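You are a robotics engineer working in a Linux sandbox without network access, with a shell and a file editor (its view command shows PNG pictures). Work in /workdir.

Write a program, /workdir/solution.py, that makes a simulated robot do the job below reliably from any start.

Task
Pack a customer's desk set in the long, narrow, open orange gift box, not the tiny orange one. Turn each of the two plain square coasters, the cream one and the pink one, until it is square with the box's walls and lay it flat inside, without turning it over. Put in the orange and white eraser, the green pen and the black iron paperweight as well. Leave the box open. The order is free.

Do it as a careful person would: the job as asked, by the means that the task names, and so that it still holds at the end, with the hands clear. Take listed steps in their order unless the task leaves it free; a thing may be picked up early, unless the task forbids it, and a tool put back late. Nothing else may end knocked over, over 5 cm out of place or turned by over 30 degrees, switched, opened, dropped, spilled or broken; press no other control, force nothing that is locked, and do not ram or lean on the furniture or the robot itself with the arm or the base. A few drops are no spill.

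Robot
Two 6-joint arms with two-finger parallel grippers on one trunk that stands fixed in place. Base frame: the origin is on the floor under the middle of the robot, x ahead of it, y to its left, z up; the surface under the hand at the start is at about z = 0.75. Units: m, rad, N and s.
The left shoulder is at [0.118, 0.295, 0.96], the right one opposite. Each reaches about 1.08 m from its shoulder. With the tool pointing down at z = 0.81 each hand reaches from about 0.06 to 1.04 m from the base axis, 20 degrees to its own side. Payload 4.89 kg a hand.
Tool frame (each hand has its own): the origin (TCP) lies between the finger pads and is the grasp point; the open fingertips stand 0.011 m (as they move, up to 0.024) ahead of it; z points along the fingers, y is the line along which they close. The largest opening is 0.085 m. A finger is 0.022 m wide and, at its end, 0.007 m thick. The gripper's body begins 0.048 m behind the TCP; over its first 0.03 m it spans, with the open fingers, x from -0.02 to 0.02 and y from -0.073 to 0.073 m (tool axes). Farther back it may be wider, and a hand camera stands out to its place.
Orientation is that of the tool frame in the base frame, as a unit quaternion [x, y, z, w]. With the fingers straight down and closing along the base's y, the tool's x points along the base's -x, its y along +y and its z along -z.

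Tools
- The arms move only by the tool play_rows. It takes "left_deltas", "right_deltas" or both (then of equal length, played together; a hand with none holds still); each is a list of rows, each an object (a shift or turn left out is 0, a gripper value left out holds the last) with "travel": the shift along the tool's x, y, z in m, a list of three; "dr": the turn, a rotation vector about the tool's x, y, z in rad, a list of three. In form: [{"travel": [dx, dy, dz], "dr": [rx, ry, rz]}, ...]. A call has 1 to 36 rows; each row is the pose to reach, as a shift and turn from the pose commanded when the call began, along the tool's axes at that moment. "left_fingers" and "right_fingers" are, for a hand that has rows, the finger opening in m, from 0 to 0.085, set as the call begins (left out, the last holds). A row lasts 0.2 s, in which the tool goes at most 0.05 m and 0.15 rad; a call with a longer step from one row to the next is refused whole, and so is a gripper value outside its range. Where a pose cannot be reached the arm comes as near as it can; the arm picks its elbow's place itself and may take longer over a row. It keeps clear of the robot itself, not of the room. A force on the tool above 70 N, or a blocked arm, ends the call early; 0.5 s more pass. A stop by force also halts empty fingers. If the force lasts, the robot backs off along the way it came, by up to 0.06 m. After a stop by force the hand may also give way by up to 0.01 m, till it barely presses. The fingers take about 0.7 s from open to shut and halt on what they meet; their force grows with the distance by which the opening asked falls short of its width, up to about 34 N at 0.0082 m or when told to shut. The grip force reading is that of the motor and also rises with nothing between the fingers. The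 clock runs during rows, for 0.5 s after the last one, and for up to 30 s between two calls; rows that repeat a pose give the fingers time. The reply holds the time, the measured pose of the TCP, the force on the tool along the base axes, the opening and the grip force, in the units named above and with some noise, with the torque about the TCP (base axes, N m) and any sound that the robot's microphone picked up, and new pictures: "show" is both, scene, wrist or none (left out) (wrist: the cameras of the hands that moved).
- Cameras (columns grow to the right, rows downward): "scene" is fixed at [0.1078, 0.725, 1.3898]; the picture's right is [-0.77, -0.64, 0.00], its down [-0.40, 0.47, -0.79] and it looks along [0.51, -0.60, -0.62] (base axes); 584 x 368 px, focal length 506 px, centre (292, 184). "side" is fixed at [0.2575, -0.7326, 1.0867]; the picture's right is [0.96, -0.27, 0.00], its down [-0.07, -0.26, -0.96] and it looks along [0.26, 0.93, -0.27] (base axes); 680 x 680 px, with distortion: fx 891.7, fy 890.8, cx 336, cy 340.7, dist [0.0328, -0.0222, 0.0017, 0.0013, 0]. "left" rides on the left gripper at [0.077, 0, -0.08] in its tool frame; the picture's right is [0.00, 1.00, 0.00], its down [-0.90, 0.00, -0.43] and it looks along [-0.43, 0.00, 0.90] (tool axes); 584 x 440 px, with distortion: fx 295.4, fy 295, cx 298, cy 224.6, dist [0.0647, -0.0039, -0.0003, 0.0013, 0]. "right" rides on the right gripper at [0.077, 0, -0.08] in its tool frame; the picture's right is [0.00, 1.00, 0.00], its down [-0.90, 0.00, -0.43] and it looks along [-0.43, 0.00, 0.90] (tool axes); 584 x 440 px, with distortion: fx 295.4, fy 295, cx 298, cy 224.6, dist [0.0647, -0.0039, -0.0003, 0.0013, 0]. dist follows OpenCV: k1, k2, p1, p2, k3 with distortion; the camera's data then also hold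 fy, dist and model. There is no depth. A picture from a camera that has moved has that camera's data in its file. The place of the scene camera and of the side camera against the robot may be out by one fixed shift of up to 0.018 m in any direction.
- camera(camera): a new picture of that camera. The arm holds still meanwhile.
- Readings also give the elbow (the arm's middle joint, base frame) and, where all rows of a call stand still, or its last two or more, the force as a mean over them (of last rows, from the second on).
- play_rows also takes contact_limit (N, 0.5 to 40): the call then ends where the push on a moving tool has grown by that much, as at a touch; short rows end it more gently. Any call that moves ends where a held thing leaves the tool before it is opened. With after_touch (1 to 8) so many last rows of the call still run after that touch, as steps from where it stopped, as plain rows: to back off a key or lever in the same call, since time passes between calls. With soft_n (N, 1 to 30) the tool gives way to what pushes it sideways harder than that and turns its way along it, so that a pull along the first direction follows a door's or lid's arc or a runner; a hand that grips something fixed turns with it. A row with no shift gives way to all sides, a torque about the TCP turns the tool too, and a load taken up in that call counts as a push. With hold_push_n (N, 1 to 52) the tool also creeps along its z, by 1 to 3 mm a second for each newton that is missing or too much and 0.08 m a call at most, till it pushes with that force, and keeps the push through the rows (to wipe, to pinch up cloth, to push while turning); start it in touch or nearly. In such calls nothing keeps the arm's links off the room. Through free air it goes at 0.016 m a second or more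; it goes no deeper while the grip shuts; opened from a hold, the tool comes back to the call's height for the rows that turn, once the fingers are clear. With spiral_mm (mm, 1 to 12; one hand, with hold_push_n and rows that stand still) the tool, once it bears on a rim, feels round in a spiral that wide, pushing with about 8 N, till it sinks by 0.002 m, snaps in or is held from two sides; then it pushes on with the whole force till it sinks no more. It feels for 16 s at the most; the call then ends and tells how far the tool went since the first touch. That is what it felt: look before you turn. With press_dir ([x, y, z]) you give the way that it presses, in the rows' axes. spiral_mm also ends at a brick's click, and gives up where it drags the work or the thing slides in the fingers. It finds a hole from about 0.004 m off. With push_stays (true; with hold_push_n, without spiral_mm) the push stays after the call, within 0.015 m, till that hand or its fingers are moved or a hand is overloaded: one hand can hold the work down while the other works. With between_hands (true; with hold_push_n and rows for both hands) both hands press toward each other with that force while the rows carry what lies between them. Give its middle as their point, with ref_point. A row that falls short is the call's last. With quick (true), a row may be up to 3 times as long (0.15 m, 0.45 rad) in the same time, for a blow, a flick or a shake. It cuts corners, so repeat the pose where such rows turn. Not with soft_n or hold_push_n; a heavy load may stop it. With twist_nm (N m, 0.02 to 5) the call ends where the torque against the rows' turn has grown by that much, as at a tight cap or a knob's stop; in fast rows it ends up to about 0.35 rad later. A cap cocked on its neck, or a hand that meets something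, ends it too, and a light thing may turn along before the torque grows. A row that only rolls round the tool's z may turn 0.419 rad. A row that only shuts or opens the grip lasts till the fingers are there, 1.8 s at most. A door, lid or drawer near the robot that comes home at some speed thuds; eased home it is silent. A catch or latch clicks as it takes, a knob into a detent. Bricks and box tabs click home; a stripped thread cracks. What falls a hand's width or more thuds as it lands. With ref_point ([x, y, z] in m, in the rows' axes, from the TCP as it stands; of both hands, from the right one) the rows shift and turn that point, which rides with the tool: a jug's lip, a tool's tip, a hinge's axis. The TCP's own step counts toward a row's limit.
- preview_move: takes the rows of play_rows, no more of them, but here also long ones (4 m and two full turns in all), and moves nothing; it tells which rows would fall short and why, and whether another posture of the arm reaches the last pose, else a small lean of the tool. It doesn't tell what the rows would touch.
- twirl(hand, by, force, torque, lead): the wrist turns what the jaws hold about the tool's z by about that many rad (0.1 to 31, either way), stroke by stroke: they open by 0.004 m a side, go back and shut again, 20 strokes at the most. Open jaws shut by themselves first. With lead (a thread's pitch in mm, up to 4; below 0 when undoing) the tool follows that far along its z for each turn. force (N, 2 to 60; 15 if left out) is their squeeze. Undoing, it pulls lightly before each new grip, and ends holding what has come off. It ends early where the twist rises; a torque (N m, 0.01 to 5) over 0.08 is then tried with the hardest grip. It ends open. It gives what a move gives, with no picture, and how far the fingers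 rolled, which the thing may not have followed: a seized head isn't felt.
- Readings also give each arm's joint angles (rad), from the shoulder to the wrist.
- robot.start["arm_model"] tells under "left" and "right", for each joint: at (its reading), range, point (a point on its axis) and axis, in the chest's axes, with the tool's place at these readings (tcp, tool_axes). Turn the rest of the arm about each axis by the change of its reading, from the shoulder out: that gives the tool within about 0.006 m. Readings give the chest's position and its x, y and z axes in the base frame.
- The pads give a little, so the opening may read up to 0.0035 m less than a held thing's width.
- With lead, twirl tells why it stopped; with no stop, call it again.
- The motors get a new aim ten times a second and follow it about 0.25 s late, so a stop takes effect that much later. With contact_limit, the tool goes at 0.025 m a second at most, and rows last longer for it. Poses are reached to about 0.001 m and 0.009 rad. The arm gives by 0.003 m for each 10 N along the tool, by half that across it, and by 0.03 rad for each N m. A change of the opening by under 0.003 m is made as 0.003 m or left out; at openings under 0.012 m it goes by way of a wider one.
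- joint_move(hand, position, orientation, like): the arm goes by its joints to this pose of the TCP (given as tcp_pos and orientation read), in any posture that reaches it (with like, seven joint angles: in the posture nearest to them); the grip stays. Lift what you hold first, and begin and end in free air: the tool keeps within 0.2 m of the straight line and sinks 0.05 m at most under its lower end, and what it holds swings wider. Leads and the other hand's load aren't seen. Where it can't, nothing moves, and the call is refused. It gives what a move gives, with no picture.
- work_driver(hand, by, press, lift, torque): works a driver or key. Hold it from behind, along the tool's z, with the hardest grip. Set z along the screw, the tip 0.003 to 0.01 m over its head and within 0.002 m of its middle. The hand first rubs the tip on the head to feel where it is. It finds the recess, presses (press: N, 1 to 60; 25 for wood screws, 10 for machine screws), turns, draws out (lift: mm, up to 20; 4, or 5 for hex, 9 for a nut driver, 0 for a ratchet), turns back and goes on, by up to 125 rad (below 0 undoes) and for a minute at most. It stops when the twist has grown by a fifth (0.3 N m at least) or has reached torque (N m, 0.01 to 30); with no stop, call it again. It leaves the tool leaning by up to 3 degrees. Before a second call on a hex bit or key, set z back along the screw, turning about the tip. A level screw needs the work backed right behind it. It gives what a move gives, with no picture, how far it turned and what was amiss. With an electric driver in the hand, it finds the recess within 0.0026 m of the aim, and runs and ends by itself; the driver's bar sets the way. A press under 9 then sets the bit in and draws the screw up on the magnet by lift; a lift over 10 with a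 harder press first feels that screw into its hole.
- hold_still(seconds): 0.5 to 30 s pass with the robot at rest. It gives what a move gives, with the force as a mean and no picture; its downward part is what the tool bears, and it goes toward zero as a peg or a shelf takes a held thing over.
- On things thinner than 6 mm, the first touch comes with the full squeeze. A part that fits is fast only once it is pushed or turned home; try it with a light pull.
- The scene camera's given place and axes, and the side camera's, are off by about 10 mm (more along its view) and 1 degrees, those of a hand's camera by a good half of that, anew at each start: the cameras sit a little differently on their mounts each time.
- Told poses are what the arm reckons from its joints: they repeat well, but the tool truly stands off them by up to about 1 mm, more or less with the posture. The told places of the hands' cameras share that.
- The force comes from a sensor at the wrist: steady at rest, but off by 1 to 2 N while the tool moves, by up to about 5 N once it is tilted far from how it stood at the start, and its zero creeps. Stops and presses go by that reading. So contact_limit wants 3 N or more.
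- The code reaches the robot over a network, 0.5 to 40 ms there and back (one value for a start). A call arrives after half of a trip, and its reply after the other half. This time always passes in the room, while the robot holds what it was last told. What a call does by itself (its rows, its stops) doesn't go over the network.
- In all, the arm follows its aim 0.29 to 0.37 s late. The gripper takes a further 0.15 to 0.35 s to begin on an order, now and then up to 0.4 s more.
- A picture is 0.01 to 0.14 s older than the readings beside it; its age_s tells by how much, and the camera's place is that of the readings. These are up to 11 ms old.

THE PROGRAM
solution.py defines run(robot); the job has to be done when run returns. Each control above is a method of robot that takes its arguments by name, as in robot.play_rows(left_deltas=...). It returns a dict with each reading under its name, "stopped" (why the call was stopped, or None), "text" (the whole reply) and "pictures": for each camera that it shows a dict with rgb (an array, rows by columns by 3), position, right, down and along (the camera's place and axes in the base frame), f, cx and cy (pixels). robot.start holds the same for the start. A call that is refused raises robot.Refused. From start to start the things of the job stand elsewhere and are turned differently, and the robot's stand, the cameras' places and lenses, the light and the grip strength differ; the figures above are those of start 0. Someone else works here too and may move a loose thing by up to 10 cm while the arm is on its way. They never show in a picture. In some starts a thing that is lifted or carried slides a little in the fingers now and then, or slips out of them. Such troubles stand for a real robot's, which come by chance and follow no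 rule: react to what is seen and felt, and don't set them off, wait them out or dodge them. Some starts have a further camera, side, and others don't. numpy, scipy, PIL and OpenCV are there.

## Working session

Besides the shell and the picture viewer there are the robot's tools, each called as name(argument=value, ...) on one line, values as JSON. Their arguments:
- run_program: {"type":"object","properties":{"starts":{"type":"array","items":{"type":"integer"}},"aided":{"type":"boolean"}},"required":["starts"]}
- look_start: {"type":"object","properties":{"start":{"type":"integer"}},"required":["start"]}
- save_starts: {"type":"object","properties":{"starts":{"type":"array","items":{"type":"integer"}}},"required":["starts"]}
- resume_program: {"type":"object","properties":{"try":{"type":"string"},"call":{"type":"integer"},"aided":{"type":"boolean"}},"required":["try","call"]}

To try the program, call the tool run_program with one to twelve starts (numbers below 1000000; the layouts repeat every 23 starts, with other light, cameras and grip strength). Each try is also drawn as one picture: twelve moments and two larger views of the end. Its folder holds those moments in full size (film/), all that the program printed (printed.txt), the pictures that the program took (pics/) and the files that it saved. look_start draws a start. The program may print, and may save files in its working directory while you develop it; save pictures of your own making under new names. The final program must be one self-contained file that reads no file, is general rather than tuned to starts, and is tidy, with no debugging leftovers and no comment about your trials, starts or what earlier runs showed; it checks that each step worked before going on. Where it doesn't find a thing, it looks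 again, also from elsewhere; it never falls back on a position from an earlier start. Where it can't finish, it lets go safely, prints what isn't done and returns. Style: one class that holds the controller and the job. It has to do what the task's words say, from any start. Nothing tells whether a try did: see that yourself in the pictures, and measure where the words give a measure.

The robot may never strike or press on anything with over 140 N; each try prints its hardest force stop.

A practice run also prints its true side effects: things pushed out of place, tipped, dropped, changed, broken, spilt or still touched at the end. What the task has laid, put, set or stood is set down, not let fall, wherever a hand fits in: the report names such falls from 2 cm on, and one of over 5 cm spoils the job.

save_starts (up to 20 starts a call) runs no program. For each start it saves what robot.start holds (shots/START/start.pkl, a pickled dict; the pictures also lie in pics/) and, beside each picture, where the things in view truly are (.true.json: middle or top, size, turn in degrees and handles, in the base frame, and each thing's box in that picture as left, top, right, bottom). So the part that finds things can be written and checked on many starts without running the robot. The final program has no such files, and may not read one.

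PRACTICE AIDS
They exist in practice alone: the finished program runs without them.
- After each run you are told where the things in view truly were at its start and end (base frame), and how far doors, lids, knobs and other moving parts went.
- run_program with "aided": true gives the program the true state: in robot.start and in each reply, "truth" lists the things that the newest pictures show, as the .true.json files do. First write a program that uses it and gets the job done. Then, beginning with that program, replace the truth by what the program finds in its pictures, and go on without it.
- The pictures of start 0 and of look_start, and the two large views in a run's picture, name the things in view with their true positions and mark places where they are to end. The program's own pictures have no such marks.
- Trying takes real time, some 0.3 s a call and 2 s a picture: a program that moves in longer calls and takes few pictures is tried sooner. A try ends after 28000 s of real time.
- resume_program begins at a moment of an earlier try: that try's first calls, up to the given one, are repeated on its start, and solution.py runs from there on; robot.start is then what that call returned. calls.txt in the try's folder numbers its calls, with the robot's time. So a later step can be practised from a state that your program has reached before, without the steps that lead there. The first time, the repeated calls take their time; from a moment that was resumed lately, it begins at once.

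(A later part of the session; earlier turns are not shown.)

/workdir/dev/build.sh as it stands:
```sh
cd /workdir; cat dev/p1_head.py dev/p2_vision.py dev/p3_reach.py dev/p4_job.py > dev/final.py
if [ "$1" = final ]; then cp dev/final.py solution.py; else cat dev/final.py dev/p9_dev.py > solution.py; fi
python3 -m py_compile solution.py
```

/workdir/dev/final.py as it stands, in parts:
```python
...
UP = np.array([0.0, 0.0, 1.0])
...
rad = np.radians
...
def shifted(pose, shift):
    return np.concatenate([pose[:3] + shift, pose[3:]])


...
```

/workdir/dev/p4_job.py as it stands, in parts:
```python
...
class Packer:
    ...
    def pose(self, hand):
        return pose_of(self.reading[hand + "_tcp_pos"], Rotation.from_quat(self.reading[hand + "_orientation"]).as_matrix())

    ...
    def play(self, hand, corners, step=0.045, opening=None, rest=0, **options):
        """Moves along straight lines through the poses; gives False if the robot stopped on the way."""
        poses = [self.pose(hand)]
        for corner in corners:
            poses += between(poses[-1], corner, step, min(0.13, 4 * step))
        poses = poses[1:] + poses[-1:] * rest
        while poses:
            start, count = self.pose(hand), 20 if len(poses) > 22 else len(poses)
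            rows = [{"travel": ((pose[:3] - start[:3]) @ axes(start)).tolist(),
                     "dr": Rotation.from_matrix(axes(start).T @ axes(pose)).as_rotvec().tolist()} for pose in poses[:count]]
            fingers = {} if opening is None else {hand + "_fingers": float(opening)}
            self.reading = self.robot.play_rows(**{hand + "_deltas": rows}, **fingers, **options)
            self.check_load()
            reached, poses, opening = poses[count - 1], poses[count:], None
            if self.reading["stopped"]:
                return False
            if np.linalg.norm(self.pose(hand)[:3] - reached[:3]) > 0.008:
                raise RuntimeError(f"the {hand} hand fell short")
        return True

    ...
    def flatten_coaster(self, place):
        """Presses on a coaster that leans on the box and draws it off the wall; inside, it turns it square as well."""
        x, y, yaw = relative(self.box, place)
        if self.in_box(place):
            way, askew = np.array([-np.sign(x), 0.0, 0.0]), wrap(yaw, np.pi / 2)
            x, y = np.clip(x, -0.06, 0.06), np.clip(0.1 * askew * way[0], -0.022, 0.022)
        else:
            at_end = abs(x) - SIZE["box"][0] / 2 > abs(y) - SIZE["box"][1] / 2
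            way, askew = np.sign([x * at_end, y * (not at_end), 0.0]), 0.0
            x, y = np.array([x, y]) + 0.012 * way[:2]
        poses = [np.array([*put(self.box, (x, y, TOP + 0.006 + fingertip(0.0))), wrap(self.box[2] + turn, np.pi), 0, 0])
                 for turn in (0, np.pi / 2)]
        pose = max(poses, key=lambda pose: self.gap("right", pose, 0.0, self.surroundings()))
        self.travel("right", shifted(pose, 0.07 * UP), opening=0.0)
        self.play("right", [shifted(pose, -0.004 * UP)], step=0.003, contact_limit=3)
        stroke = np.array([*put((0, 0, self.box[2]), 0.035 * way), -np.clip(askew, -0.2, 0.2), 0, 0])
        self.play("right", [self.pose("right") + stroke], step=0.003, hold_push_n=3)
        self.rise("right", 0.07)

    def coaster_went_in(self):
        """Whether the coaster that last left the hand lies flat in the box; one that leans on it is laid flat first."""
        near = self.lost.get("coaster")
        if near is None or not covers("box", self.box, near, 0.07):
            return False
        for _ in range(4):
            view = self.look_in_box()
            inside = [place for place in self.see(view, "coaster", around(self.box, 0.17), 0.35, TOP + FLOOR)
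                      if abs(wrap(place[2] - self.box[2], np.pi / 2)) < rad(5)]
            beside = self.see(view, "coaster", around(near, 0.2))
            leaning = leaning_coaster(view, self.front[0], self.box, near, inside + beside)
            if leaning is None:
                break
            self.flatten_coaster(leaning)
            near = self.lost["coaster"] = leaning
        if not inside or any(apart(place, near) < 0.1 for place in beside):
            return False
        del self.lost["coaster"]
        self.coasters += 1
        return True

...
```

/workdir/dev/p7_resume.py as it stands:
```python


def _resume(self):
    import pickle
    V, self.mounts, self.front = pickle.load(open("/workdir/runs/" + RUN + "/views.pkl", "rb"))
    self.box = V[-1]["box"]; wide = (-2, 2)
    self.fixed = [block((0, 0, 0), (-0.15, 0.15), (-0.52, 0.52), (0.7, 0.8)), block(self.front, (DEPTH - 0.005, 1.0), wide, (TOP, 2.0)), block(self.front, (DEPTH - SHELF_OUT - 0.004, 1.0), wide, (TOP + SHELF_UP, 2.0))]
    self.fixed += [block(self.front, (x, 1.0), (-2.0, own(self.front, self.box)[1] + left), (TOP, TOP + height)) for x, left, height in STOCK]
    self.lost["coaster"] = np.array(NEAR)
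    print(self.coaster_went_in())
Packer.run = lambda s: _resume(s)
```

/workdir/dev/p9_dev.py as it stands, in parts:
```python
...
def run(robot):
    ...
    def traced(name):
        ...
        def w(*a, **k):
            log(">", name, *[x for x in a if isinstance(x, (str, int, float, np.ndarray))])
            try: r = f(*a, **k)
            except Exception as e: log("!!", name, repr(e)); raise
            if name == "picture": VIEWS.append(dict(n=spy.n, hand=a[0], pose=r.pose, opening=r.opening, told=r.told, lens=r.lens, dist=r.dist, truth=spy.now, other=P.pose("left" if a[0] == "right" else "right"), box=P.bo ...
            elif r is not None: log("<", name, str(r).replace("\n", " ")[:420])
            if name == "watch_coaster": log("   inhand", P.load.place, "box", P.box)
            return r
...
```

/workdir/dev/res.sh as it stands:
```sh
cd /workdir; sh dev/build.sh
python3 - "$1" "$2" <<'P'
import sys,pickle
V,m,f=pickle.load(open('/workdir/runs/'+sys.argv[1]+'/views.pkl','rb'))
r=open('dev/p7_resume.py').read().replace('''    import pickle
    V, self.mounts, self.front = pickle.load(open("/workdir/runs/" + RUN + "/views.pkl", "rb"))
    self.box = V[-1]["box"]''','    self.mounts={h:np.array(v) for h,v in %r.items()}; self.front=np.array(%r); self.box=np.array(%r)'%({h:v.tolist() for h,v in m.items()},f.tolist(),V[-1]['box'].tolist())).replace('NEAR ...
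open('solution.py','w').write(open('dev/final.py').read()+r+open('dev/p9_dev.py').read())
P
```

resume_program(try="017_start47", call=68, aided=true)

```text
start 47: the program ran to its end; ended at 137 s after 6 calls; force stops 0; side effects: coaster tipped; coaster was dropped, not set down; coaster doesn't lie flat; pink pulp coaster was let fall 4 cm into its place; picture: runs/021_start47/film.png
truly, at the start (base frame, m): cream pulp coaster middle [0.563, -0.073, 0.751], turned 15.0 degrees; small persimmon gift box top [0.457, -0.267, 0.753], turned 87.0 degrees; pink pulp coaster middle [0.501, 0.104, 0.751], turned -96.0 degrees; pen middle [0.55, 0.211, 0.755], turned 17.0 degrees; eraser middle [0.582, 0.492, 0.756], turned 64.0 degrees; iron paperweight middle [0.742, 0.267, 0.77], turned 17.0 degrees; orange trinket box lid middle [0.708, -0.223, 0.857], turned -88.0 degrees; blossom letter envelope pack middle [0.877, -0.041, 0.967], turned -90.0 degrees; orange trinket box middle [0.782, -0.22, 0.841], turned -88.0 degrees; fern letter envelope pack middle [0.876, -0.055, 1.162], turned -90.0 degrees; large persimmon gift box lid middle [0.74, -0.255, 0.794], turned -89.0 degrees; lozenge greeting card pack middle [0.74, 0.05, 0.753], turned -89.0 degrees; grass greeting card pack middle [0.585, 0.36, 0.753], turned -91.0 degrees; grass letter envelope pack middle [0.877, 0.417, 1.163], turned -90.0 degrees; scroll letter envelope pack middle [0.877, 0.255, 1.162], turned -90.0 degrees; fern letter envelope pack middle [0.879, 0.111, 0.967], turned -90.0 degrees
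truly, at the end (base frame, m): cream pulp coaster middle [0.564, -0.073, 0.751], turned 15.0 degrees; small persimmon gift box top [0.457, -0.268, 0.753], turned 87.0 degrees; pink pulp coaster middle [0.477, -0.131, 0.779], turned -3.0 degrees; pen middle [0.55, 0.211, 0.755], turned 17.0 degrees; eraser middle [0.582, 0.492, 0.756], turned 64.0 degrees; iron paperweight middle [0.742, 0.267, 0.77], turned 17.0 degrees; small persimmon gift box middle [0.457, -0.268, 0.778], turned 87.0 degrees; orange trinket box lid middle [0.708, -0.223, 0.857], turned -88.0 degrees; lozenge greeting card pack middle [0.74, 0.05, 0.753], turned -89.0 degrees; large persimmon gift box lid middle [0.74, -0.255, 0.794], turned -89.0 degrees; large persimmon gift box middle [0.74, -0.255, 0.784], turned -89.0 degrees; orange trinket box middle [0.782, -0.22, 0.841], turned -88.0 degrees; wave greeting card pack middle [0.482, 0.61, 0.753], turned -90.0 degrees; blossom greeting card pack middle [0.582, 0.65, 0.753], turned -87.0 degrees; fern greeting card pack middle [0.48, 0.85, 0.753], turned -90.0 degrees; small persimmon gift box lid middle [0.6, -0.48, 0.772], turned 0.0 degrees
   try: r = f(*a, **k)
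             ~^^^^^^^^^
  File "solution.py", line 1004, in coaster_went_in
    self.flatten_coaster(leaning)
    ~~~~~~~~~~~~~~~~~~~~^^^^^^^^^
  File "solution.py", line 1265, in w
    try: r = f(*a, **k)
             ~^^^^^^^^^
  File "solution.py", line 988, in flatten_coaster
    self.play("right", [self.pose("right") + stroke], step=0.003, hold_push_n=3)
    ~~~~~~~~~^^^^^^^^^^^^^^^^^^^^^^^^^^^^^^^^^^^^^^^^^^^^^^^^^^^^^^^^^^^^^^^^^^^
  File "solution.py", line 635, in play
    raise RuntimeError(f"the {hand} hand fell short")
RuntimeError: the right hand fell short
```

```bash
cd /workdir && cut -c1-220 runs/021_start47/log.txt | grep "flatten_coaster" | head -6
```

```text
> flatten_coaster [ 0.479  -0.1327  1.5182]
  #5 flatten_coaster<w r 20 t134 {'contact_limit': 3} [ 0.4799 -0.1204  0.8041] [87.  0. -0.] F [-1.3, 0.0, 4.9] w 0.0 g 21.1 stopped in row 18 (right hand): TOUCH; the commanded pose now lies on the row's line, as far a
  #6 flatten_coaster<w r 12 t137 {'hold_push_n': 3} [ 0.481  -0.0862  0.792 ] [87.  0. -0.] F [0.2, -0.4, 0.1] w 0.0 g 20.9  
!! flatten_coaster RuntimeError('the right hand fell short')
    self.flatten_coaster(leaning)
  File "solution.py", line 988, in flatten_coaster
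```

```bash
cd /workdir && python3 - <<'E'
p='dev/p4_job.py'; s=open(p).read()
s=s.replace("np.pi / 2)) < rad(5)]","np.pi / 2)) < rad(10)]")
s=s.replace("            x, y = np.array([x, y]) + 0.012 * way[:2]\n","")
s=s.replace("[shifted(pose, -0.004 * UP)], step=0.003, contact_limit=3)","[shifted(pose, -0.004 * UP)], step=0.002, contact_limit=12)")
s=s.replace("            if np.linalg.norm(self.pose(hand)[:3] - reached[:3]) > 0.008:","            if np.linalg.norm(self.pose(hand)[:3] - reached[:3]) > 0.008 and \"hold_push_n\" not in options:")
open(p,'w').write(s)
E
sh dev/res.sh 017_start47 0.47,-0.19
```

```text
(no output)
```

resume_program(try="017_start47", call=68, aided=true)

```text
start 47: the program ran to its end; ended at 149 s after 11 calls; force stops 0; side effects: coaster was dropped, not set down; picture: runs/022_start47/film.png
truly, at the start (base frame, m): cream pulp coaster middle [0.563, -0.073, 0.751], turned 15.0 degrees; small persimmon gift box top [0.457, -0.267, 0.753], turned 87.0 degrees; pink pulp coaster middle [0.501, 0.104, 0.751], turned -96.0 degrees; pen middle [0.55, 0.211, 0.755], turned 17.0 degrees; eraser middle [0.582, 0.492, 0.756], turned 64.0 degrees; iron paperweight middle [0.742, 0.267, 0.77], turned 17.0 degrees; orange trinket box lid middle [0.708, -0.223, 0.857], turned -88.0 degrees; blossom letter envelope pack middle [0.877, -0.041, 0.967], turned -90.0 degrees; orange trinket box middle [0.782, -0.22, 0.841], turned -88.0 degrees; fern letter envelope pack middle [0.876, -0.055, 1.162], turned -90.0 degrees; large persimmon gift box lid middle [0.74, -0.255, 0.794], turned -89.0 degrees; lozenge greeting card pack middle [0.74, 0.05, 0.753], turned -89.0 degrees; grass greeting card pack middle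 [0.585, 0.36, 0.753], turned -91.0 degrees; grass letter envelope pack middle [0.877, 0.417, 1.163], turned -90.0 degrees; scroll letter envelope pack middle [0.877, 0.255, 1.162], turned -90.0 degrees; fern letter envelope pack middle [0.879, 0.111, 0.967], turned -90.0 degrees
truly, at the end (base frame, m): cream pulp coaster middle [0.569, -0.07, 0.751], turned 12.0 degrees; small persimmon gift box top [0.457, -0.269, 0.753], turned 87.0 degrees; pink pulp coaster middle [0.473, -0.098, 0.751], turned -3.0 degrees; pen middle [0.55, 0.211, 0.755], turned 17.0 degrees; eraser middle [0.582, 0.492, 0.756], turned 64.0 degrees; iron paperweight middle [0.742, 0.267, 0.77], turned 17.0 degrees; small persimmon gift box middle [0.457, -0.269, 0.778], turned 87.0 degrees; orange trinket box lid middle [0.708, -0.223, 0.857], turned -88.0 degrees; large persimmon gift box lid middle [0.74, -0.255, 0.794], turned -89.0 degrees; small persimmon gift box lid middle [0.6, -0.48, 0.772], turned 0.0 degrees; large persimmon gift box middle [0.74, -0.255, 0.784], turned -89.0 degrees; orange trinket box middle [0.782, -0.22, 0.841], turned -88.0 degrees; wave greeting card pack middle [0.482, 0.61, 0.753], turned -90.0 degrees; blossom greeting card pack middle [0.582, 0.65, 0.753], turned -87.0 degrees; lozenge postcard pack middle [0.879, -0.282, 1.054], turned -90.0 degrees; fern greeting card pack middle [0.48, 0.85, 0.753], turned -90.0 degrees
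False
```

```bash
cd /workdir && cut -c1-200 runs/022_start47/log.txt | grep "flatten_coaster\|camera"
```

```text
  #3 camera right box[0.457, -0.267, 0.778] y87 t0 cream[0.564, -0.073, 0.751] y15 t0 pink[0.477, -0.131, 0.779] y-3 t39 pen[0.55, 0.211, 0.755] y17 t0 eraser[0.582, 0.492, 0.756] y64 t0 paperweight[0
> flatten_coaster [ 0.4801 -0.1329  1.512 ]
  #5 flatten_coaster<w r 20 t134 {'contact_limit': 12} [ 0.4803 -0.1325  0.8133] [87.  0. -0.] F [-0.3, 0.7, 5.4] w 0.0 g 19.2  
  #6 flatten_coaster<w r 18 t139 {'contact_limit': 12} [ 0.48   -0.1338  0.7756] [87.  0. -0.] F [-1.1, -0.6, 4.5] w 0.0 g 18.8  
  #7 flatten_coaster<w r 12 t142 {'hold_push_n': 3} [ 0.482  -0.0984  0.7755] [87. -0. -0.] F [-0.9, -1.8, 3.7] w 0.0 g 18.9  
  #11 camera right box[0.457, -0.269, 0.778] y87 t0 cream[0.569, -0.07, 0.751] y12 t0 pink[0.473, -0.098, 0.751] y-3 t0
```

```bash
cd /workdir && sh dev/build.sh final && wc -l solution.py
```

```text
1221 solution.py
```

run_program(starts=[100,101,102,103,104,105,106,107,108,109,110,111])

```text
start 100: the program ran to its end; ended at 594 s after 300 calls; force stops 0; side effects: none; picture: runs/023_start100/film.png
truly, at the start (base frame, m): cream pulp coaster middle [0.492, -0.09, 0.751], turned -102.0 degrees; small persimmon gift box top [0.478, -0.294, 0.753], turned -71.0 degrees; pink pulp coaster middle [0.524, 0.107, 0.751], turned -26.0 degrees; pen middle [0.603, 0.182, 0.755], turned 86.0 degrees; eraser middle [0.679, 0.261, 0.756], turned -75.0 degrees; iron paperweight middle [0.814, 0.263, 0.77], turned -136.0 degrees; grass letter envelope pack middle [0.877, 0.417, 1.163], turned -90.0 degrees; scroll letter envelope pack middle [0.877, 0.428, 0.967], turned -90.0 degrees; lozenge letter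 envelope pack middle [0.877, 0.267, 0.967], turned -90.0 degrees; scroll letter envelope pack middle [0.877, 0.255, 1.162], turned -90.0 degrees; orange trinket box lid middle [0.708, -0.223, 0.857], turned -88.0 degrees; grass greeting card pack middle [0.585, 0.36, 0.753], turned -91.0 degrees; vine greeting card pack middle [0.7, 0.42, 0.753], turned -88.0 degrees; grass letter envelope pack middle [0.879, 0.588, 0.967], turned -90.0 degrees; small persimmon gift box middle [0.478, -0.294, 0.778], turned -71.0 degrees; orange trinket box middle [0.782, -0.22, 0.841], turned -88.0 degrees
truly, at the end (base frame, m): cream pulp coaster middle [0.462, -0.248, 0.754], turned 19.0 degrees; small persimmon gift box top [0.478, -0.293, 0.753], turned -71.0 degrees; pink pulp coaster middle [0.462, -0.249, 0.756], turned 109.0 degrees; pen middle [0.478, -0.298, 0.761], turned -39.0 degrees; eraser middle [0.463, -0.247, 0.763], turned -27.0 degrees; iron paperweight middle [0.485, -0.352, 0.773], turned 121.0 degrees; small black vine gift box lid middle [0.508, -0.69, 0.787], turned -92.0 degrees; black trinket box lid middle [0.637, -0.682, 0.861], turned -89.0 degrees; small black vine gift box middle [0.508, -0.69, 0.778], turned -92.0 degrees; wave greeting card pack middle [0.482, 0.61, 0.753], turned -90.0 degrees; blossom greeting card pack middle [0.582, 0.65, 0.753], turned -87.0 degrees; large black vine gift box lid middle [0.675, -0.71, 0.795], turned -89.0 degrees; fern greeting card pack middle [0.48, 0.85, 0.753], turned -90.0 degrees; small persimmon gift box lid middle [0.6, -0.48, 0.772], turned 0.0 degrees; black trinket box middle [0.72, -0.68, 0.845], turned -89.0 degrees; large black vine gift box middle [0.675, -0.71, 0.785], turned -89.0 degrees
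truly, parts that move: twelfth counter door turns from 0 (shut) to 100 (open) degrees: 0 at the start, 0 to 0 on the way, 0 at the end; thirteenth counter door turns from 0 (shut) to 100 (open) degrees: 0 at the start, 0 to 0 on the way, 0 at the end
coaster: the coaster is gone from the fingers
coaster: the coaster is not seen in the hand over the box
coaster: the coaster is not seen in the hand over the box
The desk set is packed.

start 101: the program ran to its end; ended at 1913 s after 864 calls; force stops 0; side effects: eraser tipped; picture: runs/023_start101/film.png
truly, at the start (base frame, m): cream pulp coaster middle [0.529, -0.127, 0.751], turned 15.0 degrees; small persimmon gift box top [0.549, -0.33, 0.753], turned -119.0 degrees; pink pulp coaster middle [0.591, 0.028, 0.751], turned 120.0 degrees; pen middle [0.773, 0.122, 0.755], turned -170.0 degrees; eraser middle [0.482, 0.359, 0.756], turned 62.0 degrees; iron paperweight middle [0.815, 0.227, 0.77], turned -118.0 degrees; orange trinket box lid middle [0.758, -0.273, 0.857], turned -88.0 degrees; orange trinket box middle [0.832, -0.27, 0.841], turned -88.0 degrees; large persimmon gift box lid middle [0.79, -0.305, 0.794], turned -89.0 degrees; lozenge postcard pack middle [0.929, -0.332, 1.054], turned -90.0 degrees; grass greeting card pack middle [0.635, 0.31, 0.753], turned -91.0 degrees; blossom letter envelope pack middle [0.927, -0.091, 0.967], turned -90.0 degrees; fern letter envelope pack middle [0.926, -0.105, 1.162], turned -90.0 degrees; large persimmon gift box middle [0.79, -0.305, 0.784], turned -89.0 degrees; small persimmon gift box middle [0.549, -0.33, 0.778], turned -119.0 degrees; scroll postcard pack middle [0.929, -0.322, 1.247], turned -90.0 degrees
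truly, at the end (base frame, m): cream pulp coaster middle [0.572, -0.288, 0.754], turned 62.0 degrees; small persimmon gift box top [0.549, -0.33, 0.753], turned -119.0 degrees; pink pulp coaster middle [0.572, -0.288, 0.756], turned 152.0 degrees; pen middle [0.547, -0.331, 0.762], turned 93.0 degrees; eraser middle [0.555, -0.206, 0.761], turned -24.0 degrees; iron paperweight middle [0.509, -0.375, 0.773], turned -178.0 degrees; small black vine gift box lid middle [0.558, -0.74, 0.787], turned -92.0 degrees; black trinket box lid middle [0.687, -0.732, 0.861], turned -89.0 degrees; small black vine gift box middle [0.558, -0.74, 0.778], turned -92.0 degrees; wave greeting card pack middle [0.532, 0.56, 0.753], turned -90.0 degrees; fern greeting card pack middle [0.53, 0.8, 0.753], turned -90.0 degrees; blossom greeting card pack middle [0.632, 0.6, 0.753], turned -87.0 degrees; small persimmon gift box lid middle [0.65, -0.53, 0.772], turned 0.0 degrees; large black vine gift box lid middle [0.725, -0.76, 0.795], turned -89.0 degrees
truly, parts that move: twelfth counter door turns from 0 (shut) to 100 (open) degrees: 0 at the start, 0 to 0 on the way, 0 at the end; thirteenth counter door turns from 0 (shut) to 100 (open) degrees: 0 at the start, 0 to 0 on the way, 0 at the end; eleventh counter door turns from 0 (shut) to 100 (open) degrees: 0 at the start, 0 to 0 on the way, 0 at the end
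coaster: the coaster is gone from the fingers
eraser: the eraser is gone from the fingers
eraser: no hand can move the eraser to a bare spot
eraser: the eraser does not stay where it is seen
pen: the pen is gone from the fingers
eraser: no hand can move the eraser to a bare spot
eraser: no hand can move the eraser to a bare spot
eraser: the eraser is not seen in the box
Not packed: eraser

start 102: the program ran to its end; ended at 420 s after 208 calls; force stops 0; side effects: none; picture: runs/023_start102/film.png
truly, at the start (base frame, m): cream pulp coaster middle [0.554, -0.044, 0.751], turned 101.0 degrees; small persimmon gift box top [0.562, -0.241, 0.753], turned -47.0 degrees; pink pulp coaster middle [0.607, 0.124, 0.751], turned -56.0 degrees; pen middle [0.683, 0.237, 0.755], turned -146.0 degrees; eraser middle [0.51, 0.379, 0.756], turned 159.0 degrees; iron paperweight middle [0.805, 0.29, 0.77], turned -126.0 degrees; orange trinket box lid middle [0.758, -0.173, 0.857], turned -88.0 degrees; orange trinket box middle [0.832, -0.17, 0.841], turned -88.0 degrees; large persimmon gift box lid middle [0.79, -0.205, 0.794], turned -89.0 degrees; lozenge postcard pack middle [0.929, -0.232, 1.054], turned -90.0 degrees; large persimmon gift box middle [0.79, -0.205, 0.784], turned -89.0 degrees; small persimmon gift box middle [0.562, -0.241, 0.778], turned -47.0 degrees; blossom letter envelope pack middle [0.927, 0.009, 0.967], turned -90.0 degrees; fern postcard pack middle [0.926, -0.385, 1.054], turned -90.0 degrees; fern letter envelope pack middle [0.926, -0.005, 1.162], turned -90.0 degrees; small persimmon gift box lid middle [0.65, -0.43, 0.772], turned 0.0 degrees
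truly, at the end (base frame, m): cream pulp coaster middle [0.529, -0.207, 0.754], turned -137.0 degrees; small persimmon gift box top [0.562, -0.241, 0.753], turned -47.0 degrees; pink pulp coaster middle [0.529, -0.208, 0.756], turned 43.0 degrees; pen middle [0.56, -0.242, 0.762], turned 165.0 degrees; eraser middle [0.53, -0.203, 0.763], turned 177.0 degrees; iron paperweight middle [0.592, -0.292, 0.773], turned 149.0 degrees; small black vine gift box lid middle [0.558, -0.64, 0.787], turned -92.0 degrees; small black vine gift box middle [0.558, -0.64, 0.778], turned -92.0 degrees; black trinket box lid middle [0.687, -0.632, 0.861], turned -89.0 degrees; wave greeting card pack middle [0.532, 0.66, 0.753], turned -90.0 degrees; blossom greeting card pack middle [0.632, 0.7, 0.753], turned -87.0 degrees; large black vine gift box lid middle [0.725, -0.66, 0.795], turned -89.0 degrees; fern greeting card pack middle [0.53, 0.9, 0.753], turned -90.0 degrees
truly, parts that move: twelfth counter door turns from 0 (shut) to 100 (open) degrees: 0 at the start, 0 to 0 on the way, 0 at the end; eleventh counter door turns from 0 (shut) to 100 (open) degrees: 0 at the start, 0 to 0 on the way, 0 at the end
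paperweight: the paperweight is gone from the fingers
The desk set is packed.

start 103: the program ran to its end; ended at 376 s after 192 calls; force stops 0; side effects: none; picture: runs/023_start103/film.png
truly, at the start (base frame, m): cream pulp coaster middle [0.589, -0.024, 0.751], turned -97.0 degrees; small persimmon gift box top [0.612, -0.233, 0.753], turned 113.0 degrees; pink pulp coaster middle [0.567, 0.098, 0.751], turned -161.0 degrees; pen middle [0.589, 0.214, 0.755], turned -22.0 degrees; eraser middle [0.558, 0.383, 0.756], turned 154.0 degrees; iron paperweight middle [0.89, 0.262, 0.77], turned 68.0 degrees; grass greeting card pack middle [0.685, 0.36, 0.753], turned -91.0 degrees; wave greeting card pack middle [0.582, 0.61, 0.753], turned -90.0 degrees; vine greeting card pack middle [0.8, 0.42, 0.753], turned -88.0 degrees; small persimmon gift box middle [0.612, -0.233, 0.778], turned 113.0 degrees; blossom greeting card pack middle [0.682, 0.65, 0.753], turned -87.0 degrees; orange trinket box lid middle [0.808, -0.223, 0.857], turned -88.0 degrees; scroll letter envelope pack middle [0.977, 0.428, 0.967], turned -90.0 degrees; lozenge letter envelope pack middle [0.977, 0.267, 0.967], turned -90.0 degrees; grass letter envelope pack middle [0.977, 0.417, 1.163], turned -90.0 degrees; large persimmon gift box lid middle [0.84, -0.255, 0.794], turned -89.0 degrees
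truly, at the end (base frame, m): cream pulp coaster middle [0.592, -0.189, 0.754], turned 23.0 degrees; small persimmon gift box top [0.612, -0.233, 0.753], turned 113.0 degrees; pink pulp coaster middle [0.592, -0.189, 0.756], turned -67.0 degrees; pen middle [0.615, -0.238, 0.761], turned -35.0 degrees; eraser middle [0.596, -0.188, 0.763], turned 157.0 degrees; iron paperweight middle [0.625, -0.292, 0.773], turned -34.0 degrees; small black vine gift box lid middle [0.608, -0.69, 0.787], turned -92.0 degrees; small black vine gift box middle [0.608, -0.69, 0.778], turned -92.0 degrees; wave greeting card pack middle [0.582, 0.61, 0.753], turned -90.0 degrees; black trinket box lid middle [0.737, -0.682, 0.861], turned -89.0 degrees; fern greeting card pack middle [0.58, 0.85, 0.753], turned -90.0 degrees; blossom greeting card pack middle [0.682, 0.65, 0.753], turned -87.0 degrees
truly, parts that move: twelfth counter door turns from 0 (shut) to 100 (open) degrees: 0 at the start, 0 to 0 on the way, 0 at the end; eleventh counter door turns from 0 (shut) to 100 (open) degrees: 0 at the start, 0 to 0 on the way, 0 at the end; thirteenth counter door turns from 0 (shut) to 100 (open) degrees: 0 at the start, 0 to 0 on the way, 0 at the end
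The desk set is packed.

start 104: the program ran to its end; ended at 421 s after 200 calls; force stops 0; side effects: none; picture: runs/023_start104/film.png
truly, at the start (base frame, m): cream pulp coaster middle [0.488, -0.109, 0.751], turned 75.0 degrees; small persimmon gift box top [0.506, -0.312, 0.753], turned 27.0 degrees; pink pulp coaster middle [0.526, 0.108, 0.751], turned -160.0 degrees; pen middle [0.807, 0.273, 0.755], turned -90.0 degrees; eraser middle [0.456, 0.266, 0.756], turned 69.0 degrees; iron paperweight middle [0.558, 0.003, 0.77], turned -130.0 degrees; orange trinket box lid middle [0.708, -0.273, 0.857], turned -88.0 degrees; scroll letter envelope pack middle [0.877, 0.378, 0.967], turned -90.0 degrees; orange trinket box middle [0.782, -0.27, 0.841], turned -88.0 degrees; large persimmon gift box lid middle [0.74, -0.305, 0.794], turned -89.0 degrees; vine greeting card pack middle [0.7, 0.37, 0.753], turned -88.0 degrees; lozenge letter envelope pack middle [0.877, 0.217, 0.967], turned -90.0 degrees; grass letter envelope pack middle [0.877, 0.367, 1.163], turned -90.0 degrees; large persimmon gift box middle [0.74, -0.305, 0.784], turned -89.0 degrees; grass letter envelope pack middle [0.879, 0.538, 0.967], turned -90.0 degrees; grass greeting card pack middle [0.585, 0.31, 0.753], turned -91.0 degrees
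truly, at the end (base frame, m): cream pulp coaster middle [0.549, -0.292, 0.754], turned 117.0 degrees; small persimmon gift box top [0.507, -0.312, 0.753], turned 27.0 degrees; pink pulp coaster middle [0.549, -0.292, 0.756], turned -153.0 degrees; pen middle [0.502, -0.315, 0.76], turned -121.0 degrees; eraser middle [0.551, -0.293, 0.763], turned 71.0 degrees; iron paperweight middle [0.449, -0.327, 0.773], turned -73.0 degrees; small black vine gift box lid middle [0.508, -0.74, 0.787], turned -92.0 degrees; black trinket box lid middle [0.637, -0.732, 0.861], turned -89.0 degrees; small black vine gift box middle [0.508, -0.74, 0.778], turned -92.0 degrees; wave greeting card pack middle [0.482, 0.56, 0.753], turned -90.0 degrees; fern greeting card pack middle [0.48, 0.8, 0.753], turned -90.0 degrees; blossom greeting card pack middle [0.582, 0.6, 0.753], turned -87.0 degrees; small persimmon gift box lid middle [0.6, -0.53, 0.772], turned 0.0 degrees; large black vine gift box lid middle [0.675, -0.76, 0.795], turned -89.0 degrees; black trinket box middle [0.72, -0.73, 0.845], turned -89.0 degrees; large black vine gift box middle [0.675, -0.76, 0.785], turned -89.0 degrees
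truly, parts that move: twelfth counter door turns from 0 (shut) to 100 (open) degrees: 0 at the start, 0 to 0 on the way, 0 at the end; eleventh counter door turns from 0 (shut) to 100 (open) degrees: 0 at the start, 0 to 0 on the way, 0 at the end
The desk set is packed.

start 105: the program ran to its end; ended at 385 s after 192 calls; force stops 0; side effects: none; picture: runs/023_start105/film.png
truly, at the start (base frame, m): cream pulp coaster middle [0.553, -0.028, 0.751], turned 1.0 degrees; small persimmon gift box top [0.599, -0.293, 0.753], turned -82.0 degrees; pink pulp coaster middle [0.497, 0.068, 0.751], turned -84.0 degrees; pen middle [0.515, 0.176, 0.755], turned -5.0 degrees; eraser middle [0.756, 0.269, 0.756], turned -52.0 degrees; iron paperweight middle [0.866, 0.189, 0.77], turned 16.0 degrees; orange trinket box lid middle [0.758, -0.223, 0.857], turned -88.0 degrees; orange trinket box middle [0.832, -0.22, 0.841], turned -88.0 degrees; lozenge letter envelope pack middle [0.927, 0.267, 0.967], turned -90.0 degrees; scroll letter envelope pack middle [0.927, 0.255, 1.162], turned -90.0 degrees; large persimmon gift box lid middle [0.79, -0.255, 0.794], turned -89.0 degrees; small persimmon gift box middle [0.599, -0.293, 0.778], turned -82.0 degrees; grass greeting card pack middle [0.635, 0.36, 0.753], turned -91.0 degrees; blossom letter envelope pack middle [0.927, -0.041, 0.967], turned -90.0 degrees; grass letter envelope pack middle [0.927, 0.417, 1.163], turned -90.0 degrees; scroll letter envelope pack middle [0.927, 0.428, 0.967], turned -90.0 degrees
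truly, at the end (base frame, m): cream pulp coaster middle [0.593, -0.247, 0.756], turned 98.0 degrees; small persimmon gift box top [0.599, -0.293, 0.753], turned -82.0 degrees; pink pulp coaster middle [0.594, -0.246, 0.754], turned 8.0 degrees; pen middle [0.595, -0.299, 0.76], turned -50.0 degrees; eraser middle [0.594, -0.245, 0.763], turned -38.0 degrees; iron paperweight middle [0.594, -0.353, 0.773], turned 22.0 degrees; small black vine gift box lid middle [0.558, -0.69, 0.787], turned -92.0 degrees; black trinket box lid middle [0.687, -0.682, 0.861], turned -89.0 degrees; small black vine gift box middle [0.558, -0.69, 0.778], turned -92.0 degrees; wave greeting card pack middle [0.532, 0.61, 0.753], turned -90.0 degrees; blossom greeting card pack middle [0.632, 0.65, 0.753], turned -87.0 degrees; fern greeting card pack middle [0.53, 0.85, 0.753], turned -90.0 degrees; small persimmon gift box lid middle [0.65, -0.48, 0.772], turned 0.0 degrees; large black vine gift box lid middle [0.725, -0.71, 0.795], turned -89.0 degrees
truly, parts that move: twelfth counter door turns from 0 (shut) to 100 (open) degrees: 0 at the start, 0 to 0 on the way, 0 at the end; eleventh counter door turns from 0 (shut) to 100 (open) degrees: 0 at the start, 0 to 0 on the way, 0 at the end
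The desk set is packed.

start 106: the program ran to its end; ended at 339 s after 174 calls; force stops 0; side effects: none; picture: runs/023_start106/film.png
truly, at the start (base frame, m): cream pulp coaster middle [0.51, -0.172, 0.751], turned 163.0 degrees; small persimmon gift box top [0.587, -0.358, 0.753], turned 89.0 degrees; pink pulp coaster middle [0.501, -0.008, 0.751], turned 91.0 degrees; pen middle [0.596, 0.099, 0.755], turned 168.0 degrees; eraser middle [0.496, 0.263, 0.756], turned -112.0 degrees; iron paperweight middle [0.837, 0.188, 0.77], turned -16.0 degrees; grass greeting card pack middle [0.635, 0.26, 0.753], turned -91.0 degrees; vine greeting card pack middle [0.75, 0.32, 0.753], turned -88.0 degrees; orange trinket box lid middle [0.758, -0.323, 0.857], turned -88.0 degrees; small persimmon gift box middle [0.587, -0.358, 0.778], turned 89.0 degrees; wave greeting card pack middle [0.532, 0.51, 0.753], turned -90.0 degrees; scroll letter envelope pack middle [0.927, 0.328, 0.967], turned -90.0 degrees; lozenge letter envelope pack middle [0.927, 0.167, 0.967], turned -90.0 degrees; blossom greeting card pack middle [0.632, 0.55, 0.753], turned -87.0 degrees; large persimmon gift box lid middle [0.79, -0.355, 0.794], turned -89.0 degrees; orange trinket box middle [0.832, -0.32, 0.841], turned -88.0 degrees
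truly, at the end (base frame, m): cream pulp coaster middle [0.589, -0.312, 0.756], turned -91.0 degrees; small persimmon gift box top [0.587, -0.358, 0.753], turned 89.0 degrees; pink pulp coaster middle [0.589, -0.312, 0.754], turned 179.0 degrees; pen middle [0.586, -0.358, 0.762], turned 122.0 degrees; eraser middle [0.589, -0.309, 0.763], turned 133.0 degrees; iron paperweight middle [0.575, -0.416, 0.773], turned -49.0 degrees; small black vine gift box lid middle [0.558, -0.79, 0.787], turned -92.0 degrees; fern greeting card pack middle [0.53, 0.75, 0.753], turned -90.0 degrees; black trinket box lid middle [0.687, -0.782, 0.861], turned -89.0 degrees; small black vine gift box middle [0.558, -0.79, 0.778], turned -92.0 degrees; wave greeting card pack middle [0.532, 0.51, 0.753], turned -90.0 degrees; small persimmon gift box lid middle [0.65, -0.58, 0.772], turned 0.0 degrees; blossom greeting card pack middle [0.632, 0.55, 0.753], turned -87.0 degrees
truly, parts that move: twelfth counter door turns from 0 (shut) to 100 (open) degrees: 0 at the start, 0 to 0 on the way, 0 at the end; eleventh counter door turns from 0 (shut) to 100 (open) degrees: 0 at the start, 0 to 0 on the way, 0 at the end
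The desk set is packed.

start 107: the program ran to its end; ended at 419 s after 207 calls; force stops 0; side effects: none; picture: runs/023_start107/film.png
truly, at the start (base frame, m): cream pulp coaster middle [0.662, -0.136, 0.751], turned -104.0 degrees; small persimmon gift box top [0.592, -0.301, 0.753], turned 17.0 degrees; pink pulp coaster middle [0.609, 0.063, 0.751], turned -64.0 degrees; pen middle [0.877, 0.216, 0.755], turned 7.0 degrees; eraser middle [0.543, 0.296, 0.756], turned -17.0 degrees; iron paperweight middle [0.889, 0.141, 0.77], turned 26.0 degrees; grass greeting card pack middle [0.685, 0.31, 0.753], turned -91.0 degrees; small persimmon gift box middle [0.592, -0.301, 0.778], turned 17.0 degrees; orange trinket box lid middle [0.808, -0.273, 0.857], turned -88.0 degrees; vine greeting card pack middle [0.8, 0.37, 0.753], turned -88.0 degrees; lozenge letter envelope pack middle [0.977, 0.217, 0.967], turned -90.0 degrees; scroll letter envelope pack middle [0.977, 0.205, 1.162], turned -90.0 degrees; large persimmon gift box lid middle [0.84, -0.305, 0.794], turned -88.0 degrees; scroll letter envelope pack middle [0.977, 0.378, 0.967], turned -90.0 degrees; orange trinket box middle [0.882, -0.27, 0.841], turned -88.0 degrees; wave greeting card pack middle [0.582, 0.56, 0.753], turned -90.0 degrees
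truly, at the end (base frame, m): cream pulp coaster middle [0.639, -0.288, 0.756], turned -73.0 degrees; small persimmon gift box top [0.593, -0.301, 0.753], turned 17.0 degrees; pink pulp coaster middle [0.638, -0.287, 0.754], turned -73.0 degrees; pen middle [0.588, -0.304, 0.761], turned 49.0 degrees; eraser middle [0.639, -0.288, 0.763], turned 61.0 degrees; iron paperweight middle [0.532, -0.307, 0.773], turned 72.0 degrees; small black vine gift box lid middle [0.608, -0.74, 0.787], turned -92.0 degrees; wave greeting card pack middle [0.582, 0.56, 0.753], turned -90.0 degrees; small black vine gift box middle [0.608, -0.74, 0.778], turned -92.0 degrees; black trinket box lid middle [0.737, -0.731, 0.861], turned -89.0 degrees; fern greeting card pack middle [0.58, 0.8, 0.753], turned -90.0 degrees
truly, parts that move: twelfth counter door turns from 0 (shut) to 100 (open) degrees: 0 at the start, 0 to 0 on the way, 0 at the end; thirteenth counter door turns from 0 (shut) to 100 (open) degrees: 0 at the start, 0 to 0 on the way, 0 at the end; eleventh counter door turns from 0 (shut) to 100 (open) degrees: 0 at the start, 0 to 0 on the way, 0 at the end
The desk set is packed.

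start 108: the program ran to its end; ended at 391 s after 195 calls; force stops 0; side effects: none; picture: runs/023_start108/film.png
truly, at the start (base frame, m): cream pulp coaster middle [0.565, -0.009, 0.751], turned 173.0 degrees; small persimmon gift box top [0.48, -0.191, 0.753], turned 62.0 degrees; pink pulp coaster middle [0.498, 0.12, 0.751], turned -174.0 degrees; pen middle [0.721, 0.277, 0.755], turned 51.0 degrees; eraser middle [0.442, 0.464, 0.756], turned -112.0 degrees; iron paperweight middle [0.817, 0.239, 0.77], turned -90.0 degrees; grass greeting card pack middle [0.585, 0.41, 0.753], turned -91.0 degrees; orange trinket box lid middle [0.708, -0.173, 0.857], turned -88.0 degrees; lozenge letter envelope pack middle [0.877, 0.317, 0.967], turned -90.0 degrees; vine greeting card pack middle [0.7, 0.47, 0.753], turned -88.0 degrees; scroll letter envelope pack middle [0.877, 0.478, 0.967], turned -90.0 degrees; small persimmon gift box middle [0.48, -0.191, 0.778], turned 62.0 degrees; scroll letter envelope pack middle [0.877, 0.305, 1.162], turned -90.0 degrees; orange trinket box middle [0.782, -0.17, 0.841], turned -88.0 degrees; blossom letter envelope pack middle [0.877, 0.009, 0.967], turned -90.0 degrees; large persimmon gift box lid middle [0.74, -0.205, 0.794], turned -89.0 degrees
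truly, at the end (base frame, m): cream pulp coaster middle [0.502, -0.149, 0.756], turned -118.0 degrees; small persimmon gift box top [0.48, -0.191, 0.753], turned 62.0 degrees; pink pulp coaster middle [0.502, -0.149, 0.754], turned -118.0 degrees; pen middle [0.476, -0.193, 0.761], turned -86.0 degrees; eraser middle [0.504, -0.147, 0.763], turned 106.0 degrees; iron paperweight middle [0.442, -0.237, 0.773], turned -118.0 degrees; small black vine gift box lid middle [0.508, -0.64, 0.787], turned -92.0 degrees; black trinket box lid middle [0.637, -0.632, 0.861], turned -89.0 degrees; small black vine gift box middle [0.508, -0.64, 0.778], turned -92.0 degrees; wave greeting card pack middle [0.482, 0.66, 0.753], turned -90.0 degrees; blossom greeting card pack middle [0.582, 0.7, 0.753], turned -87.0 degrees; large black vine gift box lid middle [0.675, -0.66, 0.795], turned -89.0 degrees; black trinket box middle [0.72, -0.63, 0.845], turned -89.0 degrees; large black vine gift box middle [0.675, -0.66, 0.785], turned -89.0 degrees; fern greeting card pack middle [0.48, 0.9, 0.753], turned -90.0 degrees; small persimmon gift box lid middle [0.6, -0.43, 0.772], turned 0.0 degrees
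truly, parts that move: twelfth counter door turns from 0 (shut) to 100 (open) degrees: 0 at the start, 0 to 0 on the way, 0 at the end; thirteenth counter door turns from 0 (shut) to 100 (open) degrees: 0 at the start, 0 to 0 on the way, 0 at the end; eleventh counter door turns from 0 (shut) to 100 (open) degrees: 0 at the start, 0 to 0 on the way, 0 at the end
The desk set is packed.

start 109: the program ran to its end; ended at 477 s after 230 calls; force stops 0; side effects: none; picture: runs/023_start109/film.png
truly, at the start (base frame, m): cream pulp coaster middle [0.584, -0.027, 0.751], turned 65.0 degrees; small persimmon gift box top [0.601, -0.218, 0.753], turned 97.0 degrees; pink pulp coaster middle [0.511, 0.146, 0.751], turned 39.0 degrees; pen middle [0.617, 0.24, 0.755], turned 162.0 degrees; eraser middle [0.547, 0.462, 0.756], turned -64.0 degrees; iron paperweight middle [0.865, 0.367, 0.77], turned -175.0 degrees; grass greeting card pack middle [0.635, 0.41, 0.753], turned -91.0 degrees; orange trinket box lid middle [0.758, -0.173, 0.857], turned -88.0 degrees; small persimmon gift box middle [0.601, -0.218, 0.778], turned 97.0 degrees; vine greeting card pack middle [0.75, 0.47, 0.753], turned -88.0 degrees; large persimmon gift box lid middle [0.79, -0.205, 0.794], turned -89.0 degrees; orange trinket box middle [0.832, -0.17, 0.841], turned -88.0 degrees; large persimmon gift box middle [0.79, -0.205, 0.784], turned -89.0 degrees; wave greeting card pack middle [0.532, 0.66, 0.753], turned -90.0 degrees; lozenge letter envelope pack middle [0.927, 0.317, 0.967], turned -90.0 degrees; scroll letter envelope pack middle [0.927, 0.478, 0.967], turned -90.0 degrees
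truly, at the end (base frame, m): cream pulp coaster middle [0.596, -0.172, 0.754], turned -173.0 degrees; small persimmon gift box top [0.601, -0.218, 0.753], turned 97.0 degrees; pink pulp coaster middle [0.596, -0.172, 0.756], turned 97.0 degrees; pen middle [0.6, -0.218, 0.761], turned 129.0 degrees; eraser middle [0.598, -0.17, 0.763], turned -40.0 degrees; iron paperweight middle [0.596, -0.279, 0.773], turned 167.0 degrees; small black vine gift box lid middle [0.558, -0.64, 0.787], turned -92.0 degrees; small black vine gift box middle [0.558, -0.64, 0.778], turned -92.0 degrees; black trinket box lid middle [0.687, -0.632, 0.861], turned -89.0 degrees; wave greeting card pack middle [0.532, 0.66, 0.753], turned -90.0 degrees; large black vine gift box lid middle [0.725, -0.66, 0.795], turned -89.0 degrees
truly, parts that move: twelfth counter door turns from 0 (shut) to 100 (open) degrees: 0 at the start, 0 to 0 on the way, 0 at the end; eleventh counter door turns from 0 (shut) to 100 (open) degrees: 0 at the start, 0 to 0 on the way, 0 at the end
coaster: the coaster is gone from the fingers
eraser: the eraser is gone from the fingers
pen: the pen is gone from the fingers
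The desk set is packed.

start 110: the program ran to its end; ended at 386 s after 191 calls; force stops 0; side effects: none; picture: runs/023_start110/film.png
truly, at the start (base frame, m): cream pulp coaster middle [0.543, -0.02, 0.751], turned -51.0 degrees; small persimmon gift box top [0.557, -0.211, 0.753], turned -67.0 degrees; pink pulp coaster middle [0.59, 0.14, 0.751], turned -40.0 degrees; pen middle [0.485, 0.212, 0.755], turned -75.0 degrees; eraser middle [0.521, 0.396, 0.756], turned 178.0 degrees; iron paperweight middle [0.617, 0.253, 0.77], turned 126.0 degrees; grass greeting card pack middle [0.635, 0.41, 0.753], turned -91.0 degrees; orange trinket box lid middle [0.758, -0.173, 0.857], turned -88.0 degrees; small persimmon gift box middle [0.557, -0.211, 0.778], turned -67.0 degrees; wave greeting card pack middle [0.532, 0.66, 0.753], turned -90.0 degrees; vine greeting card pack middle [0.75, 0.47, 0.753], turned -88.0 degrees; large persimmon gift box lid middle [0.79, -0.205, 0.794], turned -89.0 degrees; orange trinket box middle [0.832, -0.17, 0.841], turned -88.0 degrees; large persimmon gift box middle [0.79, -0.205, 0.784], turned -89.0 degrees; blossom greeting card pack middle [0.632, 0.7, 0.753], turned -87.0 degrees; lozenge postcard pack middle [0.929, -0.232, 1.054], turned -90.0 degrees
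truly, at the end (base frame, m): cream pulp coaster middle [0.538, -0.168, 0.754], turned 23.0 degrees; small persimmon gift box top [0.557, -0.211, 0.753], turned -67.0 degrees; pink pulp coaster middle [0.538, -0.168, 0.756], turned 113.0 degrees; pen middle [0.556, -0.216, 0.761], turned -36.0 degrees; eraser middle [0.539, -0.166, 0.763], turned 156.0 degrees; iron paperweight middle [0.566, -0.272, 0.773], turned 28.0 degrees; small black vine gift box lid middle [0.558, -0.64, 0.787], turned -92.0 degrees; small black vine gift box middle [0.558, -0.64, 0.778], turned -92.0 degrees; black trinket box lid middle [0.687, -0.632, 0.861], turned -89.0 degrees; large black vine gift box lid middle [0.725, -0.66, 0.795], turned -89.0 degrees
truly, parts that move: twelfth counter door turns from 0 (shut) to 100 (open) degrees: 0 at the start, 0 to 0 on the way, 0 at the end; eleventh counter door turns from 0 (shut) to 100 (open) degrees: 0 at the start, 0 to 0 on the way, 0 at the end
The desk set is packed.

start 111: the program ran to its end; ended at 754 s after 369 calls; force stops 0; side effects: eraser tipped; picture: runs/023_start111/film.png
truly, at the start (base frame, m): cream pulp coaster middle [0.596, -0.129, 0.751], turned 74.0 degrees; small persimmon gift box top [0.628, -0.324, 0.753], turned -105.0 degrees; pink pulp coaster middle [0.588, 0.036, 0.751], turned -156.0 degrees; pen middle [0.722, 0.158, 0.755], turned -153.0 degrees; eraser middle [0.525, 0.247, 0.756], turned 74.0 degrees; iron paperweight middle [0.821, 0.243, 0.77], turned -173.0 degrees; grass greeting card pack middle [0.685, 0.31, 0.753], turned -91.0 degrees; small persimmon gift box middle [0.628, -0.324, 0.778], turned -105.0 degrees; orange trinket box lid middle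 [0.808, -0.273, 0.857], turned -88.0 degrees; vine greeting card pack middle [0.8, 0.37, 0.753], turned -88.0 degrees; large persimmon gift box lid middle [0.84, -0.305, 0.794], turned -89.0 degrees; wave greeting card pack middle [0.582, 0.56, 0.753], turned -90.0 degrees; orange trinket box middle [0.882, -0.27, 0.841], turned -88.0 degrees; large persimmon gift box middle [0.84, -0.305, 0.784], turned -89.0 degrees; lozenge letter envelope pack middle [0.977, 0.217, 0.967], turned -90.0 degrees; scroll letter envelope pack middle [0.977, 0.378, 0.967], turned -90.0 degrees
truly, at the end (base frame, m): cream pulp coaster middle [0.64, -0.279, 0.754], turned 165.0 degrees; small persimmon gift box top [0.628, -0.324, 0.753], turned -105.0 degrees; pink pulp coaster middle [0.641, -0.279, 0.756], turned -105.0 degrees; pen middle [0.627, -0.325, 0.762], turned 108.0 degrees; eraser middle [0.639, -0.27, 0.768], turned -61.0 degrees; iron paperweight middle [0.601, -0.376, 0.773], turned 172.0 degrees; small black vine gift box lid middle [0.608, -0.74, 0.787], turned -92.0 degrees; small black vine gift box middle [0.608, -0.74, 0.778], turned -92.0 degrees; wave greeting card pack middle [0.582, 0.56, 0.753], turned -90.0 degrees; black trinket box lid middle [0.737, -0.732, 0.861], turned -89.0 degrees; fern greeting card pack middle [0.58, 0.8, 0.753], turned -90.0 degrees
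truly, parts that move: twelfth counter door turns from 0 (shut) to 100 (open) degrees: 0 at the start, 0 to 0 on the way, 0 at the end; eleventh counter door turns from 0 (shut) to 100 (open) degrees: 0 at the start, 0 to 0 on the way, 0 at the end; thirteenth counter door turns from 0 (shut) to 100 (open) degrees: 0 at the start, 0 to 0 on the way, 0 at the end
eraser: the eraser is gone from the fingers
eraser: the fingers missed the eraser
pen: the pen is gone from the fingers
The desk set is packed.
```

```bash
cd /workdir && cp solution.py dev/sol_023.py && sh dev/build.sh && sed -i 's/elif r is not None: log/elif r is not None and name != "look_in_box": log/' dev/p9_dev.py && sh dev/build.sh
```

```text
(no output)
```

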